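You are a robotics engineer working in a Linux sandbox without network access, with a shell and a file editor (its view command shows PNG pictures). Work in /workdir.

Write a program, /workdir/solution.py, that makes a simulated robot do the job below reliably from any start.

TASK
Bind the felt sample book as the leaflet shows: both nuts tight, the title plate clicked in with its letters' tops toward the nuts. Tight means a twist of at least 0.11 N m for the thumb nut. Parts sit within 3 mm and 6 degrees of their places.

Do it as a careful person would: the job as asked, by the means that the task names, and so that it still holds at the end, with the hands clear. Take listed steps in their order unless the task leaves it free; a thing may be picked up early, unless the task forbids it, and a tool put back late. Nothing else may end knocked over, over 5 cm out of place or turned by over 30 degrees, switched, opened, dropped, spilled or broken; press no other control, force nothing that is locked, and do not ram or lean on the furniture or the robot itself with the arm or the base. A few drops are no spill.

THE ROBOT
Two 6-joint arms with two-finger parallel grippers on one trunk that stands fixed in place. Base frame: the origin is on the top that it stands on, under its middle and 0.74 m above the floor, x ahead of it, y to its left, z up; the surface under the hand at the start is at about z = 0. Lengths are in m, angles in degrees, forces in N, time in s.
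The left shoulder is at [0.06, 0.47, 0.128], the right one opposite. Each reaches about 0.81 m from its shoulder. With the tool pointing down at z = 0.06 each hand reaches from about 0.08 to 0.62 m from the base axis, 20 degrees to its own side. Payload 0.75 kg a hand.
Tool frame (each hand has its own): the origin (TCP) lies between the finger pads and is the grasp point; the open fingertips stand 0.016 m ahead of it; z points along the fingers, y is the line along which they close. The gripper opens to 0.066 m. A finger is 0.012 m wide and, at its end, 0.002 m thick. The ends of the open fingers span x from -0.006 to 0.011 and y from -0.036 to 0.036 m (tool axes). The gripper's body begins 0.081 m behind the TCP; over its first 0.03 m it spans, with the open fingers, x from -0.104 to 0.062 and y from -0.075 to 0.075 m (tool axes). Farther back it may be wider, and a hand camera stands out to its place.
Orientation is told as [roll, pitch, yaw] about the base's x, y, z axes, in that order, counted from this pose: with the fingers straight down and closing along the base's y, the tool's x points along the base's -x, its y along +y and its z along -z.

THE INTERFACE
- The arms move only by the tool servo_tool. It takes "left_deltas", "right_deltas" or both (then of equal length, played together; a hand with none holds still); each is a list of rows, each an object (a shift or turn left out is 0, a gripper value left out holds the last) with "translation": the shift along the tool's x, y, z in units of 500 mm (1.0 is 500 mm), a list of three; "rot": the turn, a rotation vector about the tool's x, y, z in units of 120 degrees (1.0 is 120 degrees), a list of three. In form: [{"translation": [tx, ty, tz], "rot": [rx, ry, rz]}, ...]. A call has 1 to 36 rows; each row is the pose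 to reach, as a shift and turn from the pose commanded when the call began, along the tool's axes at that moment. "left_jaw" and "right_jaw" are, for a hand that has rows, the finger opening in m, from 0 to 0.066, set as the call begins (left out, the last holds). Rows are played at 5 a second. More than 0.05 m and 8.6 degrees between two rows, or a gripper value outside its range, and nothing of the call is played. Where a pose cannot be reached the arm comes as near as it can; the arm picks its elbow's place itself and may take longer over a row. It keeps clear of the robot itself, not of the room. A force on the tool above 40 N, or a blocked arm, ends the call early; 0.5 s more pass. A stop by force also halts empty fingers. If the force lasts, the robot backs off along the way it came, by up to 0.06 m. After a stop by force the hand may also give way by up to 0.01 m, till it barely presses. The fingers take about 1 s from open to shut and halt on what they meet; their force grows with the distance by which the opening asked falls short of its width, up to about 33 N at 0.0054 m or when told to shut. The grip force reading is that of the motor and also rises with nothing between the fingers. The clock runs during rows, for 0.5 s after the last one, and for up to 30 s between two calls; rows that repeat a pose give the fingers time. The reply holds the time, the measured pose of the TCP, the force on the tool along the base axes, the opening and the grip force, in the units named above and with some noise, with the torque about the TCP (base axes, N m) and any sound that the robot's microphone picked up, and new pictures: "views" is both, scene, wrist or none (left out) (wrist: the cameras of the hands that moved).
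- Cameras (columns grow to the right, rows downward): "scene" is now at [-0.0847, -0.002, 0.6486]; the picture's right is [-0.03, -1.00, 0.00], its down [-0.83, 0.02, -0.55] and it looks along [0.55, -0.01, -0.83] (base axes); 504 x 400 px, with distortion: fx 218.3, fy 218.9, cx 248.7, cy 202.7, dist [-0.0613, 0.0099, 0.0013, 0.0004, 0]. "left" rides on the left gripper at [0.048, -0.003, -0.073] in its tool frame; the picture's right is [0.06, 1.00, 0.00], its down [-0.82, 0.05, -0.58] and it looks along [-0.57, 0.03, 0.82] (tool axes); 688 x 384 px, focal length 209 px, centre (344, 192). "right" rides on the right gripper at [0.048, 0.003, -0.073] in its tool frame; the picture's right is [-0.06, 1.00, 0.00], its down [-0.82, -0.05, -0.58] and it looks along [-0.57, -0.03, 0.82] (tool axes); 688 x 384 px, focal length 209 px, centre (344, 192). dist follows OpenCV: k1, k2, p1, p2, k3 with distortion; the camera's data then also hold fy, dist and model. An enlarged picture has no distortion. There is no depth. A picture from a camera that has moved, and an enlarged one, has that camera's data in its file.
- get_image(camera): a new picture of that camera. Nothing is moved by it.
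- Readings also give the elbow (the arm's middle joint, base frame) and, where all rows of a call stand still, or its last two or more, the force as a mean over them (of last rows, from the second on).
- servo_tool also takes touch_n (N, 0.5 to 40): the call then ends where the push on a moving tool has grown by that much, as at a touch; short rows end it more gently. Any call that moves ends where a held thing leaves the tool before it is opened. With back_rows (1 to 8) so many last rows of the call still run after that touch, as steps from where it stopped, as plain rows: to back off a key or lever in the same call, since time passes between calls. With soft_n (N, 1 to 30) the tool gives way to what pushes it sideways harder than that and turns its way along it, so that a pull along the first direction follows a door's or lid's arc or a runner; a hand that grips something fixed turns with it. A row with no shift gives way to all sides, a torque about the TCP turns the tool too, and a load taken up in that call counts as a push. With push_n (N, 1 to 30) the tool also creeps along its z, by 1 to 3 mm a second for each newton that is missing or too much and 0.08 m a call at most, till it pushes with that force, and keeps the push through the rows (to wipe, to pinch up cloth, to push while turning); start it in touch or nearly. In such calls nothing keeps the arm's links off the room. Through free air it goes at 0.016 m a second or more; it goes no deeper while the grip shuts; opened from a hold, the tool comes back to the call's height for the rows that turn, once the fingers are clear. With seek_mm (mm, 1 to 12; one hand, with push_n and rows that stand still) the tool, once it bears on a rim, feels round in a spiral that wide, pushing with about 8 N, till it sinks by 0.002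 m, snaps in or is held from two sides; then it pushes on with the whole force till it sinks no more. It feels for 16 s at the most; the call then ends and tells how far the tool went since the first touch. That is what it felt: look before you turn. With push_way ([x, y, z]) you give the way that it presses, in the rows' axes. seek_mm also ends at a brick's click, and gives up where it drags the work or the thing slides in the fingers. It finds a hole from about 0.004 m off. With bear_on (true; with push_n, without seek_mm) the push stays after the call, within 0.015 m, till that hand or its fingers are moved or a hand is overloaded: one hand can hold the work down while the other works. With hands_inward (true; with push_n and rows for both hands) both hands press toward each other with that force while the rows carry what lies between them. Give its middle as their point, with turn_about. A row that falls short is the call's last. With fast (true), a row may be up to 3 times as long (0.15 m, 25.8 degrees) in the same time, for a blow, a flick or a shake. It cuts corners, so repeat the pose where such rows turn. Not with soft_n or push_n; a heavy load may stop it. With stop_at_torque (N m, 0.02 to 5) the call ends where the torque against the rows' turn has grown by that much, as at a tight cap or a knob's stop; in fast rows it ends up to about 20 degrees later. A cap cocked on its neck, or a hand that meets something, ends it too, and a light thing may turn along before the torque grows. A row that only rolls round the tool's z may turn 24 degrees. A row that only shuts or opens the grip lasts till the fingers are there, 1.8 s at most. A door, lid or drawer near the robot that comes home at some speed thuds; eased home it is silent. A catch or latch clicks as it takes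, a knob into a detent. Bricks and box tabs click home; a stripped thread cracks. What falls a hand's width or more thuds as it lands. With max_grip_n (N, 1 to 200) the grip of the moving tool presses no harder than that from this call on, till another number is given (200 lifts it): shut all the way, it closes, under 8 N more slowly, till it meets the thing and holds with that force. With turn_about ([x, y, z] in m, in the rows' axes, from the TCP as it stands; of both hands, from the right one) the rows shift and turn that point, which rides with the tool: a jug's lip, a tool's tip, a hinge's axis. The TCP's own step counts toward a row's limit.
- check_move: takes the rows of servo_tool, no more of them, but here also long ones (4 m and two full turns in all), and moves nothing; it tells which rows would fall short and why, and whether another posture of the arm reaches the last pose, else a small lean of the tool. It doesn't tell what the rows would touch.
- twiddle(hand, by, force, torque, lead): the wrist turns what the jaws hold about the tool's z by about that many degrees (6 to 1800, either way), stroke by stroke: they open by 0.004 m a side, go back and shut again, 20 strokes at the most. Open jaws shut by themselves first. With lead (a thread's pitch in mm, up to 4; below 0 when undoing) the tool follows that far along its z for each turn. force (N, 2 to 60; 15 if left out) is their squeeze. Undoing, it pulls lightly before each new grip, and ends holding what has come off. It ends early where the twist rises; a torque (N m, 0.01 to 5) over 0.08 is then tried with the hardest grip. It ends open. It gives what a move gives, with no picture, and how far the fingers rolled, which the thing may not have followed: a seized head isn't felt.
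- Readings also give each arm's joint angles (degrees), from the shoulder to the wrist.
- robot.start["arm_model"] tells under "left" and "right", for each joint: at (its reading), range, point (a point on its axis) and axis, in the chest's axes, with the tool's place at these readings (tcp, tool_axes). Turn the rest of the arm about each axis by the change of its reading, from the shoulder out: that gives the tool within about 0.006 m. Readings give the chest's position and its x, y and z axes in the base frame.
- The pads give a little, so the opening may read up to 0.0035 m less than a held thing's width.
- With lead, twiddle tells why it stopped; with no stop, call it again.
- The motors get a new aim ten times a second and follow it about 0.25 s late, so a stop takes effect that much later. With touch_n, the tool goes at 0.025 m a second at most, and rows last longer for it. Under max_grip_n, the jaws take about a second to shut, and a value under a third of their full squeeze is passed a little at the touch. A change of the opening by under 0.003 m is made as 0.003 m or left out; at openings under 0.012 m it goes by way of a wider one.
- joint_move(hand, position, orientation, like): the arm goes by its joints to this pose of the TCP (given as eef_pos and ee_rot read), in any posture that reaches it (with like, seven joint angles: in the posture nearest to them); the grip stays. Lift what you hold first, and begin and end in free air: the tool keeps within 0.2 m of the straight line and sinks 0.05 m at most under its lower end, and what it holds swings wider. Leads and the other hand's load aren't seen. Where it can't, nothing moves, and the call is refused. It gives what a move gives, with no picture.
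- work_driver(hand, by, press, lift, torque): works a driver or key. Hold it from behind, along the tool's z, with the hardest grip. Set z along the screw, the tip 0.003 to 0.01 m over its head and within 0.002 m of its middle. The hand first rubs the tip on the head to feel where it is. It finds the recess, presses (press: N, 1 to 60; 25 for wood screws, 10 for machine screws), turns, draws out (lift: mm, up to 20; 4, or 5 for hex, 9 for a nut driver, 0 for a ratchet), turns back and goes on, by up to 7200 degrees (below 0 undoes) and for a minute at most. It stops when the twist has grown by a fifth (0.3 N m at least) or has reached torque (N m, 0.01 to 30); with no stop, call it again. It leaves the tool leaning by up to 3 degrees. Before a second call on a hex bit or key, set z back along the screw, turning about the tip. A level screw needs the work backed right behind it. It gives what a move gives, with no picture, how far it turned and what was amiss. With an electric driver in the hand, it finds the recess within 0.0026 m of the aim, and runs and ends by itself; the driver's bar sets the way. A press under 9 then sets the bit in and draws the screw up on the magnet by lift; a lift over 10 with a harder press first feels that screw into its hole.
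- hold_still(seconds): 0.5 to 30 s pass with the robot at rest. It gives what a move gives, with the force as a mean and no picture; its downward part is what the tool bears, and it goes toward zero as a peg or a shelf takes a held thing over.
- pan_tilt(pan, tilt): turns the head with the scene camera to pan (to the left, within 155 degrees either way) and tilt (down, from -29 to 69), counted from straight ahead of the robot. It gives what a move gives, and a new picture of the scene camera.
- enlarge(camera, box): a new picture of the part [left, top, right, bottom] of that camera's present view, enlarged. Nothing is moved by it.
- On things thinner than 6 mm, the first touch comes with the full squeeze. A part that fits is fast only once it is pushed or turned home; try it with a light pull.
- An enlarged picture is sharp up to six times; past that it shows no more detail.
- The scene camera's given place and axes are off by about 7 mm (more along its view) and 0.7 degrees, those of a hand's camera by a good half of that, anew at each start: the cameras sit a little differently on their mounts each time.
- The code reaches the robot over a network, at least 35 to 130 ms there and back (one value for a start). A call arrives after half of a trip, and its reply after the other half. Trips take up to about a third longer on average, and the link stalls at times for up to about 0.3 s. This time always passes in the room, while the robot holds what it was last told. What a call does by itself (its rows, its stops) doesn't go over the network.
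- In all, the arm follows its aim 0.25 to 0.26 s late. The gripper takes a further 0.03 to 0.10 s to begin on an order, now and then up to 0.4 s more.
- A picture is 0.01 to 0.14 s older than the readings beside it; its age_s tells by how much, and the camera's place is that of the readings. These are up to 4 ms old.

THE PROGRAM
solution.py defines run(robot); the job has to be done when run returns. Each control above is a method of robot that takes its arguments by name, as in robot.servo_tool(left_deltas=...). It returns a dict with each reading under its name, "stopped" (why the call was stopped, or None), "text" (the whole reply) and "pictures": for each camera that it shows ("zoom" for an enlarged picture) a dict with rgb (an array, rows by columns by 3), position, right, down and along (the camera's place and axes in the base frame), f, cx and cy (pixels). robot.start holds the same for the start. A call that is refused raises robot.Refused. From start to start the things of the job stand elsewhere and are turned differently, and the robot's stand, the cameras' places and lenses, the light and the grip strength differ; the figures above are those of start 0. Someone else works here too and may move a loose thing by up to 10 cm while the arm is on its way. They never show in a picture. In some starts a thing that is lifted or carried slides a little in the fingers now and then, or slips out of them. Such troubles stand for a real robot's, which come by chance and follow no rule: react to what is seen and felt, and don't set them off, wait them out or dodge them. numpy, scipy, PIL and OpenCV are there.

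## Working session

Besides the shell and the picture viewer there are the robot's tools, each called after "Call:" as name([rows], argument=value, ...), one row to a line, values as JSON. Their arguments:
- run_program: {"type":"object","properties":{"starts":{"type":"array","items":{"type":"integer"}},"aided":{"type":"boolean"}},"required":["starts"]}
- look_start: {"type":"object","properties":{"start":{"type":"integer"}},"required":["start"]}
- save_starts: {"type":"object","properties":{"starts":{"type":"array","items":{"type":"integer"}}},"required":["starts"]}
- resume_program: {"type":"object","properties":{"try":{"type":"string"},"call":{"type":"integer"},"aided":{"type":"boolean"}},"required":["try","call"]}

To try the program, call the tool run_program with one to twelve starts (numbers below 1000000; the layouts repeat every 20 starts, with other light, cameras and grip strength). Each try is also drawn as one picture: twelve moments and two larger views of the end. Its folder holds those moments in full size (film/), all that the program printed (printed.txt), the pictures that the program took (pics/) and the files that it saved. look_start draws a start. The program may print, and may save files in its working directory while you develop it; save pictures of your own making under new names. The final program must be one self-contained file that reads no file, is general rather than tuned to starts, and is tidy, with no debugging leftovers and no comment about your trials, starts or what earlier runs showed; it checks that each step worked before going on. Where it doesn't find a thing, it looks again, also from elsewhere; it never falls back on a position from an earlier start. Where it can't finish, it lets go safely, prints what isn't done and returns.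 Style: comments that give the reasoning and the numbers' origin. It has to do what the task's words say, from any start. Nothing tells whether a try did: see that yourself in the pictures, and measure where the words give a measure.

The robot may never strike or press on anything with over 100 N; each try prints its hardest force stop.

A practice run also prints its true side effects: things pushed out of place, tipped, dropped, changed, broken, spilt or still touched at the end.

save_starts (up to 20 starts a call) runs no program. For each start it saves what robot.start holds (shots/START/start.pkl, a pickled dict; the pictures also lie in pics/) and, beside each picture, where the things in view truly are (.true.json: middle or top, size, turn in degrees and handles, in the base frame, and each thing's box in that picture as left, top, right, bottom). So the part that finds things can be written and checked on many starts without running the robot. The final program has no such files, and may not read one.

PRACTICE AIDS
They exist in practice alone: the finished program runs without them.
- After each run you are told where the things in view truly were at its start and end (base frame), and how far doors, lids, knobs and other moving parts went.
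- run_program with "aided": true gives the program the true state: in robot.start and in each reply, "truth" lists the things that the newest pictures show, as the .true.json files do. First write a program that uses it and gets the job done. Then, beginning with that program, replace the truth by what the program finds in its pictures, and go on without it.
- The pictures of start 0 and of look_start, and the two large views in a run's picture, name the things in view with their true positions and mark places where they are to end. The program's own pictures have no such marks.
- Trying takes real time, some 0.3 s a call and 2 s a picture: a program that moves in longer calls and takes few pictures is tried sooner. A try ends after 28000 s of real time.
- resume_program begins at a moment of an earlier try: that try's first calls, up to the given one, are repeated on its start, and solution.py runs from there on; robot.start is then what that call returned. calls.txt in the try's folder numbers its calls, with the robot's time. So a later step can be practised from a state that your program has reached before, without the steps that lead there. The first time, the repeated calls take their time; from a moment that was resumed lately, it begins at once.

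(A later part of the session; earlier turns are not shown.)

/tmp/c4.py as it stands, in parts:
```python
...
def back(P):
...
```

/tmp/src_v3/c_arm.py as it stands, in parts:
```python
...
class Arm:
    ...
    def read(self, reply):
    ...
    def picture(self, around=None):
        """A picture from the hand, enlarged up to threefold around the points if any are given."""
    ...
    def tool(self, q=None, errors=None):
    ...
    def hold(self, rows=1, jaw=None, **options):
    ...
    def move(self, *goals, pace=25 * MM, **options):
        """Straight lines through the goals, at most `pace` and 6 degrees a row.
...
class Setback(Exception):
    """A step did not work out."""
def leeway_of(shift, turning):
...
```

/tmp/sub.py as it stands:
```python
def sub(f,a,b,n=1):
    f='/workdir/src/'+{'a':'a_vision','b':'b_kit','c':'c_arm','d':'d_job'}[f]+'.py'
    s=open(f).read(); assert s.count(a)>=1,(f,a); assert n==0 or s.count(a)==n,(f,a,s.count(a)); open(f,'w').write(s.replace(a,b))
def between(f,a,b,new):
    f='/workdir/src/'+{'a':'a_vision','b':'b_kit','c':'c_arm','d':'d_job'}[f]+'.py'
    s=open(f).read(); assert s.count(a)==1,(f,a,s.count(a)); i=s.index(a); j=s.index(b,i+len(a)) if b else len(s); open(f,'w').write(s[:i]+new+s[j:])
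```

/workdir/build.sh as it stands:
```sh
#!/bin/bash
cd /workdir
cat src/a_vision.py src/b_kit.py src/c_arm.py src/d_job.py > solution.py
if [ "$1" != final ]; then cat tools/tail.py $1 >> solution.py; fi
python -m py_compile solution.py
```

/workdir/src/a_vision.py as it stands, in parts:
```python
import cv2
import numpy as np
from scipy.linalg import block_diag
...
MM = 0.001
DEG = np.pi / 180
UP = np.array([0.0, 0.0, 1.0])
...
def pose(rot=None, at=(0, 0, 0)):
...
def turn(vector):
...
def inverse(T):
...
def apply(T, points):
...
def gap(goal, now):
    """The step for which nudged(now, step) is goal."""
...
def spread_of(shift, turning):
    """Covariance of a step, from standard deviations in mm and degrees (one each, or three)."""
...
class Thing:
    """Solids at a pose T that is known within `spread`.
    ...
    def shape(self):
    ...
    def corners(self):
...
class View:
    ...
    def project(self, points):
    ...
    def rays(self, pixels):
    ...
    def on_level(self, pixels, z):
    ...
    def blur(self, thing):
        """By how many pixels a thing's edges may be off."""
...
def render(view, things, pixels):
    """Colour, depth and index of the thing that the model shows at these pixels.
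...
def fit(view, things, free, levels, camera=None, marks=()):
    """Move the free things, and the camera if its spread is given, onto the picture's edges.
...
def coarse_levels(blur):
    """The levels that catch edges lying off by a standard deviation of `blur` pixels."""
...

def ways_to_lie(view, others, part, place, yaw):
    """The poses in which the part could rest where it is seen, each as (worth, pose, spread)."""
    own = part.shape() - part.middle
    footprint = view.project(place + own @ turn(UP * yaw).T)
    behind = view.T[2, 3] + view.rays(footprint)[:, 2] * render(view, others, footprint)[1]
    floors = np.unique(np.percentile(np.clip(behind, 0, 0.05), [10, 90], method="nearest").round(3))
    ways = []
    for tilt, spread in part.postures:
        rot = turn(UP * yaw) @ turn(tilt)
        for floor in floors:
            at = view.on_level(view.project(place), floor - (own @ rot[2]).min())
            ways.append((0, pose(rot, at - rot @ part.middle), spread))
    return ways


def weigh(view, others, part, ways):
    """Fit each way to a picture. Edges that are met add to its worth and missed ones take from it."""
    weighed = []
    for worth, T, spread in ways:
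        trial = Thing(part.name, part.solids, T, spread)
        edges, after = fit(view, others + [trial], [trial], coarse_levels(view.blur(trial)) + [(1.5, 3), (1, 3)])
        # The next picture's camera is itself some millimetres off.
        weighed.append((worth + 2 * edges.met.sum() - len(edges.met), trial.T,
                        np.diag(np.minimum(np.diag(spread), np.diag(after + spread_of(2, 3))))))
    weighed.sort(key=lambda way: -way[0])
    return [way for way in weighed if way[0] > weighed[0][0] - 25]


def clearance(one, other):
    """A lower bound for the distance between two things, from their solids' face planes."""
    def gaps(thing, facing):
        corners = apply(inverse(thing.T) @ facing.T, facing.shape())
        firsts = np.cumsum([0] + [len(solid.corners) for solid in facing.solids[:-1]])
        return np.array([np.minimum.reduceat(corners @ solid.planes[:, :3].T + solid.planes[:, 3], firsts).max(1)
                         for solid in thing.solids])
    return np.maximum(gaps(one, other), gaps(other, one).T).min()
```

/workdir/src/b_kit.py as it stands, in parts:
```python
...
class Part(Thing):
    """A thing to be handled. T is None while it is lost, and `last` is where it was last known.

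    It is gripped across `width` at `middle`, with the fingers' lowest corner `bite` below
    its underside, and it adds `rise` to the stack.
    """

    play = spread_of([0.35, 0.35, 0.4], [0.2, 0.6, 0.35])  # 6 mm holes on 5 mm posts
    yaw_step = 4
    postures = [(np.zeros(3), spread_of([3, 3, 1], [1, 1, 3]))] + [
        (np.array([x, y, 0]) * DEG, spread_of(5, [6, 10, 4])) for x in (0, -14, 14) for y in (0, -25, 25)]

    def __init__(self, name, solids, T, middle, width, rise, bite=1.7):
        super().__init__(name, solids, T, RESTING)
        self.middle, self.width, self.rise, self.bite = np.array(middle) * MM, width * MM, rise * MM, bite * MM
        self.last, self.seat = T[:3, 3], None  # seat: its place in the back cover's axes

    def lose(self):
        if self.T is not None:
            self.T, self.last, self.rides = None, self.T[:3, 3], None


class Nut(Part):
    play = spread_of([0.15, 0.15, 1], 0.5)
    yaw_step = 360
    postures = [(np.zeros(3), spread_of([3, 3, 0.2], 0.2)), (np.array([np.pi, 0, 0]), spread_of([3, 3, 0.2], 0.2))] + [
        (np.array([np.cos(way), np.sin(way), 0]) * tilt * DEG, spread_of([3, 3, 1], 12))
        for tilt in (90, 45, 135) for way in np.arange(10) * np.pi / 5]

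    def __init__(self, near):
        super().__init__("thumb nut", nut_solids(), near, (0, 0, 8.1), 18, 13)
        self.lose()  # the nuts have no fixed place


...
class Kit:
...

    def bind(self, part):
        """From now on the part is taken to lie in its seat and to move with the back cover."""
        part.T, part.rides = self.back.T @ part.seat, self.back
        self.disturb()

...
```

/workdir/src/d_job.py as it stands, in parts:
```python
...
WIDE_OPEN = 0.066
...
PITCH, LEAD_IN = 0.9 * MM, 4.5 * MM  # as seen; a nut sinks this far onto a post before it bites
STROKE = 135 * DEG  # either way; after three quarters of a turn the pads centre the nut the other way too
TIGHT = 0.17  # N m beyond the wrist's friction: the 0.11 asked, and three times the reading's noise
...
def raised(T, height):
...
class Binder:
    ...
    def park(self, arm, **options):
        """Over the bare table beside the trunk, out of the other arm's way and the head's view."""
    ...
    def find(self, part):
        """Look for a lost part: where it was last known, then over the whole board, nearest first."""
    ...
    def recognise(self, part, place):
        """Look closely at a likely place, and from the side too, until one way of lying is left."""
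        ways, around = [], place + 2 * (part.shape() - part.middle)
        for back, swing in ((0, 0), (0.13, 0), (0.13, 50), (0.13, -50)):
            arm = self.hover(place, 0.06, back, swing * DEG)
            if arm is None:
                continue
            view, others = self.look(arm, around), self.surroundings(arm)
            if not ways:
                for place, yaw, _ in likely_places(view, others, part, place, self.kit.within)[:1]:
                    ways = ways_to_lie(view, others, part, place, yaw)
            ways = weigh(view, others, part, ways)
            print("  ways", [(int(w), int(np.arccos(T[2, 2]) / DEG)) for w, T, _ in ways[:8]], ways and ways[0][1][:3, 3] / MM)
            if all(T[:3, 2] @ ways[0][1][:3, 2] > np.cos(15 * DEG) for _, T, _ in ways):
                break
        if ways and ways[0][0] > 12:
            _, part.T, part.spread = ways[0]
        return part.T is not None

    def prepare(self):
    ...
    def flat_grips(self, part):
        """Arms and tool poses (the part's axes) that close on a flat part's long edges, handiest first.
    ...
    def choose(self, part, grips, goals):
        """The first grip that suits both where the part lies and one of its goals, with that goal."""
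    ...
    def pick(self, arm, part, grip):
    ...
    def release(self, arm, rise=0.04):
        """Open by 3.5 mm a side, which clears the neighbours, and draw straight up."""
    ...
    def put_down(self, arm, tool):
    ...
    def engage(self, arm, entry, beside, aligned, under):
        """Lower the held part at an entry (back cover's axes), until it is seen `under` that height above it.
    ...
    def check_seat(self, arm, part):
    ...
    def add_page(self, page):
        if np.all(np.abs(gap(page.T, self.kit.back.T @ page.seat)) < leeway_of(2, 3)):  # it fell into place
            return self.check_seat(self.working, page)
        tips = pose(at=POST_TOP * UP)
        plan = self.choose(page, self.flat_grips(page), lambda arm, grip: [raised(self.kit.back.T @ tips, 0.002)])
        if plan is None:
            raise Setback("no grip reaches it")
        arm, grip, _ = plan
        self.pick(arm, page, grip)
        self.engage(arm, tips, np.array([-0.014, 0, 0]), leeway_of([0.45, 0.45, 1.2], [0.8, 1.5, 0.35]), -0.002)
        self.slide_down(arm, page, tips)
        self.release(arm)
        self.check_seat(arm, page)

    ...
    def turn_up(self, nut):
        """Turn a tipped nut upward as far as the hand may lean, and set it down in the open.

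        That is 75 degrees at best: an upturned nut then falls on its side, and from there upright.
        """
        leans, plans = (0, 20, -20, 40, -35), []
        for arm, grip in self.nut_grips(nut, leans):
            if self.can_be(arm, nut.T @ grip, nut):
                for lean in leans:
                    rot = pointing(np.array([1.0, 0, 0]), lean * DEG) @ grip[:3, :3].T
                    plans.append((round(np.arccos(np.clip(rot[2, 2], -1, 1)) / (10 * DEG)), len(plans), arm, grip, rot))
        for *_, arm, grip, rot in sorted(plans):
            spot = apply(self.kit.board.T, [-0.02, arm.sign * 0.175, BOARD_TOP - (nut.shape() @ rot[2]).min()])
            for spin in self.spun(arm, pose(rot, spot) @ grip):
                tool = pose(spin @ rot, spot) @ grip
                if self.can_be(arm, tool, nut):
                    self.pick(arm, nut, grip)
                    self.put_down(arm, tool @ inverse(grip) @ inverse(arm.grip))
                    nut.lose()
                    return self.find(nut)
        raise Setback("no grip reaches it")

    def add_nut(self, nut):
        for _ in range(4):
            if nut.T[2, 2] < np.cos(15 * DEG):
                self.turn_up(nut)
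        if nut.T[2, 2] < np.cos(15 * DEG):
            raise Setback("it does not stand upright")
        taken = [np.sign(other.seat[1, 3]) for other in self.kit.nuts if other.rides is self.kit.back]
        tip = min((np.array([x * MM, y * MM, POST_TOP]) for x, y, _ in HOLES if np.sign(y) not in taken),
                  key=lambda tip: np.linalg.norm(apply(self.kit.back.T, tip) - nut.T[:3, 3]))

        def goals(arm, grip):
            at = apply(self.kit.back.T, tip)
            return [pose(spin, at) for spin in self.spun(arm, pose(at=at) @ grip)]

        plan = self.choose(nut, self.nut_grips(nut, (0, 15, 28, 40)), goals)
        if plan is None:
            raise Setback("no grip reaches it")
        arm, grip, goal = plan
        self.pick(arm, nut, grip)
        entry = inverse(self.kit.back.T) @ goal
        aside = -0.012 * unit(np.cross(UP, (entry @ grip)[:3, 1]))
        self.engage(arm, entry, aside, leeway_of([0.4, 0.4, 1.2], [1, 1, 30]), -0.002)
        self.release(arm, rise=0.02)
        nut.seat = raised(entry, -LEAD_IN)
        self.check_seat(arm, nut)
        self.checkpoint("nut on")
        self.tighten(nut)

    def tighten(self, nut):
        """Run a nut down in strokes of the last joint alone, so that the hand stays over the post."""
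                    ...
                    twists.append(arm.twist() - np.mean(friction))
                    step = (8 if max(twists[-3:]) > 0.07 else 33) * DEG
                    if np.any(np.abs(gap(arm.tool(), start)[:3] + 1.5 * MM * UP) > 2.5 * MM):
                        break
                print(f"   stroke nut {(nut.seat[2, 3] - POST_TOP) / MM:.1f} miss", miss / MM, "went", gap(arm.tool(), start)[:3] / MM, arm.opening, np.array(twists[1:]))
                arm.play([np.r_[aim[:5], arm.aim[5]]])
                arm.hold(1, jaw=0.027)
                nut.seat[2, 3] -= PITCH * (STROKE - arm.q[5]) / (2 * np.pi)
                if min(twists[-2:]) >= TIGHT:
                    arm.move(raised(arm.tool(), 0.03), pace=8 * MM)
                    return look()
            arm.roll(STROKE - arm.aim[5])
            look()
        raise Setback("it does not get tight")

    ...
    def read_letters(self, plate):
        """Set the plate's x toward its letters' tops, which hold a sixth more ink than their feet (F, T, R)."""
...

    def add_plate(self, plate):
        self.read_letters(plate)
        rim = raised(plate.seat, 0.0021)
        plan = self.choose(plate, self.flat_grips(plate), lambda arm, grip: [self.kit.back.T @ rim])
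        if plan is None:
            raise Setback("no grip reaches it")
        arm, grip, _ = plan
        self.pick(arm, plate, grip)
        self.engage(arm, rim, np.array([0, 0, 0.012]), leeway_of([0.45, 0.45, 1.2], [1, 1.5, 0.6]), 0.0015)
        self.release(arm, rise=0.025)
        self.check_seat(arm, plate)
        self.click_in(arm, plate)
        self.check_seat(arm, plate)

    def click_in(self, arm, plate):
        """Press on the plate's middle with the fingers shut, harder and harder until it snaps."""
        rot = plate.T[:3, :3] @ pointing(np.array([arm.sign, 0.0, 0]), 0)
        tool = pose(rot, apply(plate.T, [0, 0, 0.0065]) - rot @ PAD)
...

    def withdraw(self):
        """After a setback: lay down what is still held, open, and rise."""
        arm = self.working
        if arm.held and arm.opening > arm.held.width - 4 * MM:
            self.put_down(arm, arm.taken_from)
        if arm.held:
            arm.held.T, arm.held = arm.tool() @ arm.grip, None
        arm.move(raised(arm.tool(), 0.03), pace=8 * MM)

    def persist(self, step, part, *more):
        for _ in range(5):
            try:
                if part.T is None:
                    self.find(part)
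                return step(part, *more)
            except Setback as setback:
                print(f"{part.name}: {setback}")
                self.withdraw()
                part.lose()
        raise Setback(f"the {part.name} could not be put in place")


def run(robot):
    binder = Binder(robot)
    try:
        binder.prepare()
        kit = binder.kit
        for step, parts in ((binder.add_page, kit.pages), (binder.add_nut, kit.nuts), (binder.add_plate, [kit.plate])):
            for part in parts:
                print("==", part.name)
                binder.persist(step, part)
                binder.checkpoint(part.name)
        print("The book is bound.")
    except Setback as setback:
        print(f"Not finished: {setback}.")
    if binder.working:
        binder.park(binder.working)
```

View /workdir/pics/m.png

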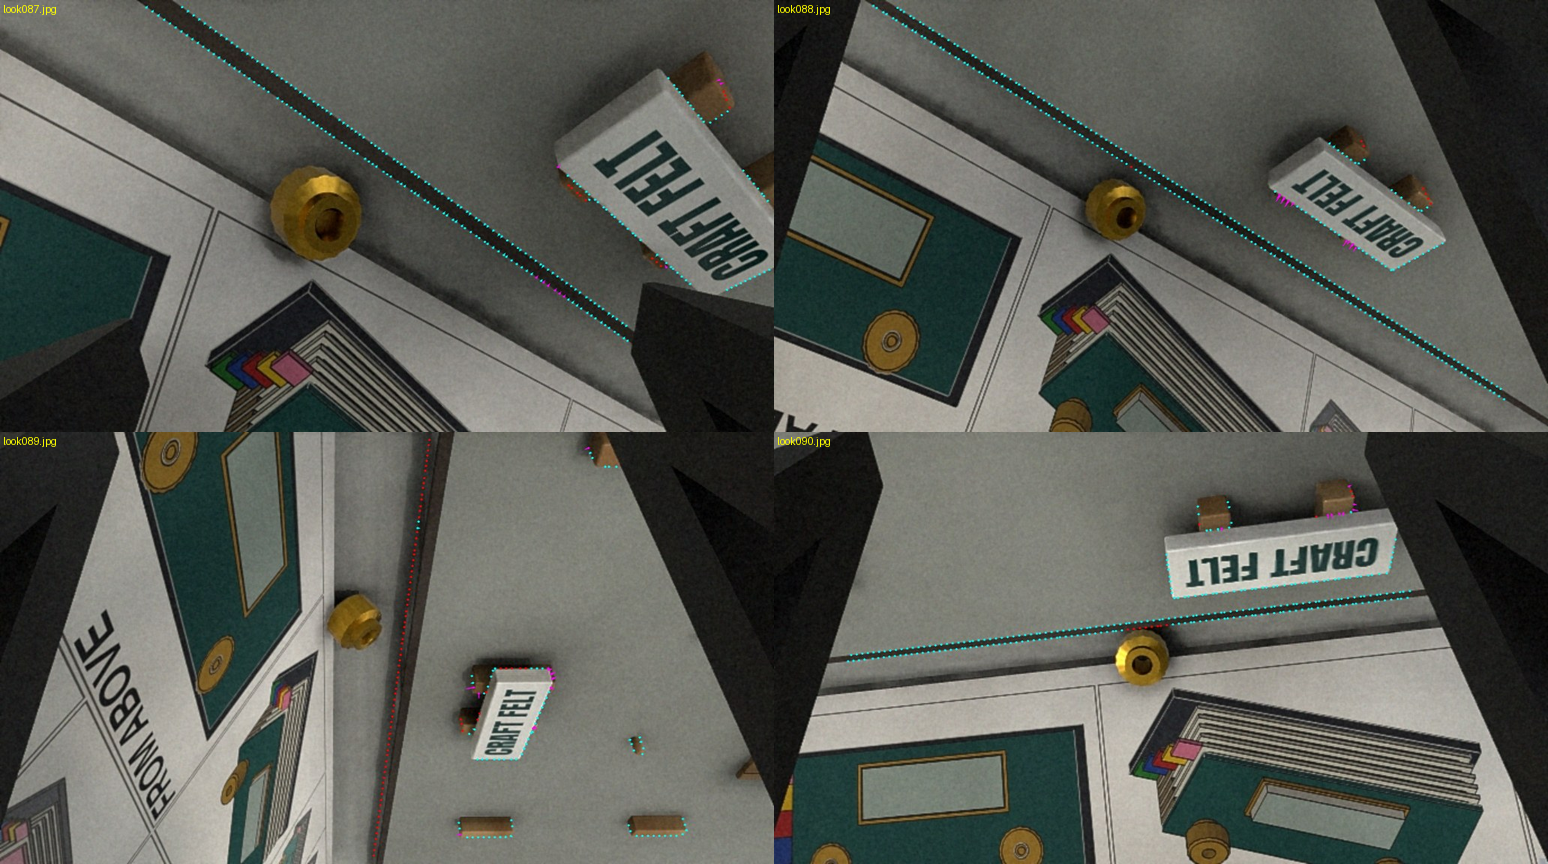

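```bash
cd /workdir; grep -hE "stroke|friction|== thumb|dry" runs/034_start{15,2}/printed.txt | cut -c1-230
```

```text
== thumb nut
   friction [ 0.02 -0.05 -0.03 -0.01 -0.05 -0.01] [ 0.33  0.35 -0.13  0.15 -0.54 -0.07]
   stroke nut -3.7 miss [ 0.23  0.58 -0.6 ] went [ 1.03  0.74 -0.77] 0.0165 [ 0.04  0.08  0.01  0.03  0.01  0.04  0.02  0.02  0.05  0.    0.02 -0.03]
   stroke nut -4.4 miss [-1.09  0.31 -0.26] went [ 0.49  0.2  -0.59] 0.0158 [ 0.06 -0.02  0.02 -0.01  0.02  0.04  0.05  0.01 -0.02]
   stroke nut -4.9 miss [-1.31 -0.31  0.14] went [-0.61 -0.01 -0.7 ] 0.0155 [ 0.07 -0.04  0.03  0.04  0.02  0.    0.    0.04  0.03]
   stroke nut -5.3 miss [-1.46 -0.14  0.35] went [-0.44 -0.01 -0.52] 0.0155 [ 0.02  0.03 -0.    0.04 -0.02  0.03  0.04  0.08  0.09  0.11  0.16  0.18]
   dry [ 1.83 -1.04  0.46]
   stroke nut -5.9 miss [-1.26 -0.28 -0.1 ] went [-0.25 -0.21 -0.82] 0.0155 [ 0.05  0.04  0.02  0.03  0.03 -0.    0.02  0.04  0.01]
   stroke nut -6.5 miss [-1.22 -0.46 -0.02] went [-0.42  0.11 -0.89] 0.0155 [0.04 0.03 0.03 0.03 0.02 0.06 0.07 0.03 0.  ]
   stroke nut -6.7 miss [ 0.51 -0.42  0.09] went [ 0.52 -0.45 -0.48] 0.0155 [ 0.06  0.07  0.07  0.02 -0.    0.03  0.03  0.06  0.02]
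   stroke nut -7.6 miss [ 1.34 -0.75  0.32] went [ 0.01 -0.86 -0.65] 0.0158 [0.03 0.08 0.05 0.07 0.03 0.05 0.07 0.11 0.03 0.01 0.04 0.06 0.13 0.12 0.31]
   dry [ 3.13  1.36 -2.68]
   stroke nut -8.4 miss [-0.62  1.05 -1.53] went [-0.98  0.14 -0.26] 0.0158 [0.16 0.2  0.18]
== thumb nut
   friction [ 0.05  0.02 -0.02 -0.   -0.05 -0.  ] [-0.31  0.03  0.09  0.19  0.06  0.05]
   stroke nut -4.9 miss [0.58 1.09 0.15] went [ 0.23  0.17 -0.56] 0.0168 [ 0.02  0.02  0.03  0.08  0.02  0.01  0.05 -0.02  0.02  0.02  0.03  0.06]
   stroke nut -5.6 miss [-0.9  -1.22 -0.64] went [-0.2  -0.17 -0.88] 0.0158 [ 0.01  0.08  0.03  0.02  0.04  0.03  0.03  0.    0.03  0.05  0.02 -0.  ]
   stroke nut -6.2 miss [-0.78 -0.97 -0.9 ] went [-0.61 -0.4  -0.91] 0.0168 [ 0.08  0.05  0.07  0.06  0.02  0.1   0.   -0.   -0.01  0.03  0.03 -0.01  0.04  0.02]
   stroke nut -6.8 miss [0.19 1.02 0.21] went [ 1.94 -0.19 -0.82] 0.0158 [0.04 0.03 0.01 0.02 0.03 0.07 0.02 0.01 0.02]
   stroke nut -7.4 miss [-0.8   0.31  0.63] went [-0.67 -0.72 -0.75] 0.0155 [0.02 0.01 0.04 0.   0.   0.02 0.06 0.05 0.03]
   stroke nut -7.9 miss [-0.43 -0.95 -0.05] went [-1.14 -0.23 -0.37] 0.0155 [ 0.02  0.02  0.05  0.04  0.04 -0.    0.03  0.01  0.04]
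   stroke nut -8.5 miss [ 0.27 -0.62 -0.23] went [ 0.66 -0.79 -0.44] 0.0155 [ 0.06  0.03  0.02  0.04  0.01  0.05  0.01  0.02 -0.02]
   stroke nut -9.1 miss [-0.33 -0.13 -0.02] went [ 0.72  0.2  -0.88] 0.0155 [ 0.01 -0.01  0.04  0.03  0.06  0.    0.1   0.17  0.14  0.18  0.23]
== thumb nut
   friction [-0.01  0.03 -0.   -0.02  0.01  0.02] [-0.31 -0.04  0.02 -0.07 -0.23 -0.1 ]
   stroke nut -4.8 miss [ 0.02 -0.27  0.23] went [ 0.51 -0.8  -0.49] 0.0156 [0.   0.02 0.05 0.04 0.04 0.02 0.   0.02 0.05]
   stroke nut -5.5 miss [1.1  0.17 0.  ] went [ 1.7  -1.31 -0.6 ] 0.016 [0.05 0.04 0.07 0.   0.01 0.04 0.04 0.04 0.02]
   stroke nut -6.1 miss [-0.21 -0.63 -0.33] went [-0.33 -0.5  -0.62] 0.0156 [ 0.06  0.07  0.03  0.01  0.06  0.   -0.02  0.02  0.05]
   stroke nut -6.4 miss [ 1.02  0.3  -0.26] went [ 1.19 -0.68 -0.59] 0.016 [ 0.02 -0.02  0.03  0.03  0.02 -0.01  0.01  0.06  0.02]
   stroke nut -7.2 miss [-0.04  0.56 -0.21] went [ 0.31 -0.01 -0.6 ] 0.0156 [-0.02  0.04  0.07 -0.02  0.    0.02  0.02  0.05  0.02]
   stroke nut -7.7 miss [-0.19 -1.47 -0.36] went [-2.59 -1.11 -0.41] 0.0156 [ 0.07 -0.01  0.    0.07 -0.01  0.02  0.02  0.01  0.    0.01]
   stroke nut -8.1 miss [ 0.88  0.17 -0.11] went [ 0.98 -0.54 -0.71] 0.0168 [ 0.02  0.05  0.    0.04  0.02  0.    0.01  0.02 -0.02]
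   stroke nut -8.8 miss [-0.44 -0.05  0.16] went [-0.48 -0.31 -0.7 ] 0.0168 [-0.01  0.06  0.02  0.02  0.03 -0.02 -0.03 -0.    0.  ]
   stroke nut -9.4 miss [ 0.34 -0.63  0.43] went [ 0.35 -0.33 -0.58] 0.0156 [-0.02  0.05  0.06  0.06  0.14  0.15  0.08 -0.02  0.11  0.17  0.22  0.26]
== thumb nut
   friction [ 0.   -0.04  0.02 -0.01 -0.02 -0.03] [-0.78  1.    0.02  0.1  -0.22 -0.04]
   dry [ 1.29 -0.39  1.56]
   stroke nut -4.3 miss [-1.35  0.49 -0.01] went [ 0.4   0.64 -0.34] 0.0156 [0.06 0.08 0.03 0.06 0.02 0.03 0.01 0.06 0.06 0.04 0.05 0.06]
   stroke nut -4.7 miss [-1.4  -0.05  0.11] went [-0.72 -0.32 -0.69] 0.0168 [0.04 0.05 0.03 0.   0.04 0.02 0.03 0.05 0.04]
   stroke nut -5.6 miss [-0.61 -0.13  0.44] went [-0.4 -0.7 -0.7] 0.0168 [0.07 0.03 0.04 0.01 0.02 0.07 0.02 0.04 0.05]
   stroke nut -6.1 miss [-0.57  0.33  0.41] went [-0.    0.28 -0.61] 0.0168 [ 0.02  0.01  0.    0.08  0.04  0.01  0.01 -0.01  0.02  0.06  0.04  0.05]
   stroke nut -6.6 miss [-0.3  -0.47  0.4 ] went [-0.8  -0.41 -0.9 ] 0.016 [0.01 0.09 0.05 0.02 0.04 0.03 0.02 0.06 0.03 0.04 0.02 0.08]
   stroke nut -7.7 miss [-0.48  0.11 -0.1 ] went [-0.09 -0.32 -1.08] 0.0168 [-0.    0.01  0.04  0.03  0.05  0.08  0.03  0.01  0.06  0.04  0.02 -0.  ]
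   stroke nut -7.7 miss [-0.48 -0.79 -0.13] went [-1.42 -0.72 -0.91] 0.016 [0.01 0.06 0.05 0.07 0.02 0.04 0.02 0.03 0.01]
   stroke nut -8.4 miss [0.33 0.34 0.23] went [ 0.21 -0.29 -0.41] 0.0156 [0.02 0.06 0.   0.02 0.07 0.06 0.15 0.17 0.2 ]
```

```bash
cd /workdir; cat > /tmp/e1.py <<'E'
exec(open('/tmp/sub.py').read())
# --- ways to lie
between('a','def ways_to_lie','def clearance','''def ways_to_lie(view, others, part, place, yaw):
    """The poses in which the part could rest where it is seen, each as (worth, pose, spread)."""
    own = part.shape() - part.middle
    xs, ys, _ = np.linspace(own.min(0), own.max(0), 30).T
    footprint = view.project(place + np.array([(x, y, 0) for x in xs for y in ys]) @ turn(UP * yaw).T)
    behind = view.T[2, 3] + view.rays(footprint)[:, 2] * render(view, others, footprint)[1]
    # It rests on the lowest or the highest of what is under it; a rail takes up a twentieth of a page.
    floors = np.unique(np.percentile(np.clip(behind, 0, 0.05), [10, 96], method="nearest").round(3))
    ways = []
    for worth, tilt, spread in part.postures:
        rot = turn(UP * yaw) @ turn(tilt)
        for floor in floors:
            at = view.on_level(view.project(place), floor - (own @ rot[2]).min())
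            ways.append((worth, pose(rot, at - rot @ part.middle), spread))
    return ways


def weigh(view, others, part, ways):
    """Fit each way to a picture. Edges that are met add to its worth and missed ones take from it."""
    weighed = []
    for worth, T, spread in ways:
        trial = Thing(part.name, part.solids, T, spread)
        edges, after = fit(view, others + [trial], [trial], coarse_levels(view.blur(trial)) + [(1.5, 3), (1, 3)])
        # The next picture's camera is itself a little off.
        weighed.append((worth + 2 * edges.met.sum() - len(edges.met), trial.T,
                        np.diag(np.minimum(np.diag(spread), np.diag(after + spread_of(1, 2))))))
    weighed.sort(key=lambda way: -way[0])
    return [way for way in weighed if way[0] > weighed[0][0] - 25]


''')
sub('b','''    postures = [(np.zeros(3), spread_of([3, 3, 1], [1, 1, 3]))] + [
        (np.array([x, y, 0]) * DEG, spread_of(5, [6, 10, 4])) for x in (0, -14, 14) for y in (0, -25, 25)]
''','''    # How it may lie, as (head start in edges met, tilt, spread): flat is the likeliest.
    postures = [(10, np.zeros(3), spread_of([3, 3, 0.2], [0.2, 0.2, 3]))] + [
        (0, np.array([x, y, 0]) * DEG, spread_of(5, [6, 10, 4])) for x in (0, -14, 14) for y in (0, -25, 25)]
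''')
sub('b','''    postures = [(np.zeros(3), spread_of([3, 3, 0.2], 0.2)), (np.array([np.pi, 0, 0]), spread_of([3, 3, 0.2], 0.2))] + [
        (np.array([np.cos(way), np.sin(way), 0]) * tilt * DEG, spread_of([3, 3, 1], 12))
''','''    postures = [(5, np.array([tilt, 0, 0]), spread_of([3, 3, 0.2], 0.2)) for tilt in (0, np.pi)] + [
        (0, np.array([np.cos(way), np.sin(way), 0]) * tilt * DEG, spread_of([3, 3, 1], 12))
''')
sub('b','''    def bind(self, part):''','''    def seated(self, part):
        """Whether the part lies in its seat, in any way round that has the same shape."""
        if part.seat is None:
            return False
        there = apply(self.back.T @ part.seat, part.shape())
        return np.linalg.norm(part.corners()[:, None] - there, axis=2).min(1).max() < 3 * MM

    def bind(self, part):''')
sub('d','''                    ways = ways_to_lie(view, others, part, place, yaw)
''','''                    ways = ways_to_lie(view, others, part, place, yaw)
                if ways and part.seat is not None:
                    ways.append((10, self.kit.back.T @ part.seat, part.play))
''')
sub('d','''        if np.all(np.abs(gap(page.T, self.kit.back.T @ page.seat)) < leeway_of(2, 3)):  # it fell into place
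            return''','''        if self.kit.seated(page):  # it fell into place
            return''')
between('d','    def add_nut(self, nut):','        for _ in range(4):','''    def add_nut(self, nut):
        if not self.kit.seated(nut):
            self.start_nut(nut)
        self.check_seat(self.working, nut)
        self.checkpoint("nut on")
        self.tighten(nut)

    def start_nut(self, nut):
        """Stand a nut on the nearer free post."""
''')
sub('d','''        self.pick(arm, nut, grip)
        entry = inverse(self.kit.back.T) @ goal
''','''        entry = inverse(self.kit.back.T) @ goal
        nut.seat = raised(entry, -LEAD_IN)
        self.pick(arm, nut, grip)
''')
sub('d','''        nut.seat = raised(entry, -LEAD_IN)
        self.check_seat(arm, nut)
        self.checkpoint("nut on")
        self.tighten(nut)
''','')
sub('d','''                if min(twists[-2:]) >= TIGHT:
                    arm.move''','''                # A hand that binds against the post can feign a rising twist, but not at once in a new grip.
                if min(twists[-2:]) >= TIGHT and arm.aim[5] > STROKE - 50 * DEG:
                    arm.move''')
between('d','    def add_plate(self, plate):','    def click_in','''    def add_plate(self, plate):
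        self.read_letters(plate)
        if not self.kit.seated(plate) or plate.T[:3, 0] @ self.kit.back.T[:3, 0] < 0:
            rim = raised(plate.seat, 0.0021)
            plan = self.choose(plate, self.flat_grips(plate), lambda arm, grip: [self.kit.back.T @ rim])
            if plan is None:
                raise Setback("no grip reaches it")
            arm, grip, _ = plan
            self.pick(arm, plate, grip)
            self.engage(arm, rim, np.array([0, 0, 0.012]), leeway_of([0.45, 0.45, 1.2], [1, 1.5, 0.6]), 0.0015)
            self.release(arm, rise=0.025)
        self.check_seat(self.working, plate)
        self.click_in(self.working, plate)
        self.check_seat(self.working, plate)

''')
between('d','    def withdraw(self):',None,'''    def withdraw(self):
        """After a setback: lay down what is still held, open, and rise."""
        arm = self.working
        if arm is None:
            return
        arm.hold(2)  # fingers that have lost their load shut meanwhile
        if arm.held and arm.opening > arm.held.width - 4 * MM:
            return self.put_down(arm, arm.taken_from)
        if arm.held:
            arm.held.T, arm.held = arm.tool() @ arm.grip, None
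        arm.hold(2, jaw=min(WIDE_OPEN, arm.opening + 0.009))
        arm.move(raised(arm.tool(), 0.03), pace=8 * MM)

    def persist(self, step, part):
        """After each setback the part is sought anew, as it may have slipped or been moved."""
        for attempt in range(6):
            try:
                if attempt:
                    self.withdraw()
                    part.lose()
                if part.T is None:
                    self.find(part)
                return step(part)
            except Setback as setback:
                print(f"{part.name}: {setback}")
        raise Setback(f"the {part.name} could not be put in place")


def run(robot):
    binder, left = Binder(robot), []
    try:
        binder.prepare()
        kit = binder.kit
        left = [(binder.add_page, page) for page in kit.pages] + [(binder.add_nut, nut) for nut in kit.nuts]
        left.append((binder.add_plate, kit.plate))
        while left:
            print("==", left[0][1].name)
            binder.persist(*left[0])
            binder.checkpoint(left[0][1].name)
            left.pop(0)
        print("The book is bound.")
    except Setback as setback:
        print(f"Stopped: {setback}. Not done:", ", ".join(part.name for _, part in left) or "the whole book")
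        with suppress(Setback):
            binder.withdraw()
    if binder.working:
        with suppress(Setback):
            binder.park(binder.working)
''')
sub('a','import cv2\n','from contextlib import suppress\n\nimport cv2\n')
E
python /tmp/e1.py && ./build.sh && echo ok
```

```text
ok
```

```bash
cd /workdir; python - <<'E'
exec(open('/tmp/sub.py').read())
sub('d','''                if ways and part.seat is not None:
                    ways.append''','''                if ways and part.seat is not None and np.linalg.norm((self.kit.back.T[:3, 3] - place)[:2]) < 0.08:
                    ways.append''')
E
./build.sh; cp -r src /tmp/src_v4
```

```text
(no output)
```

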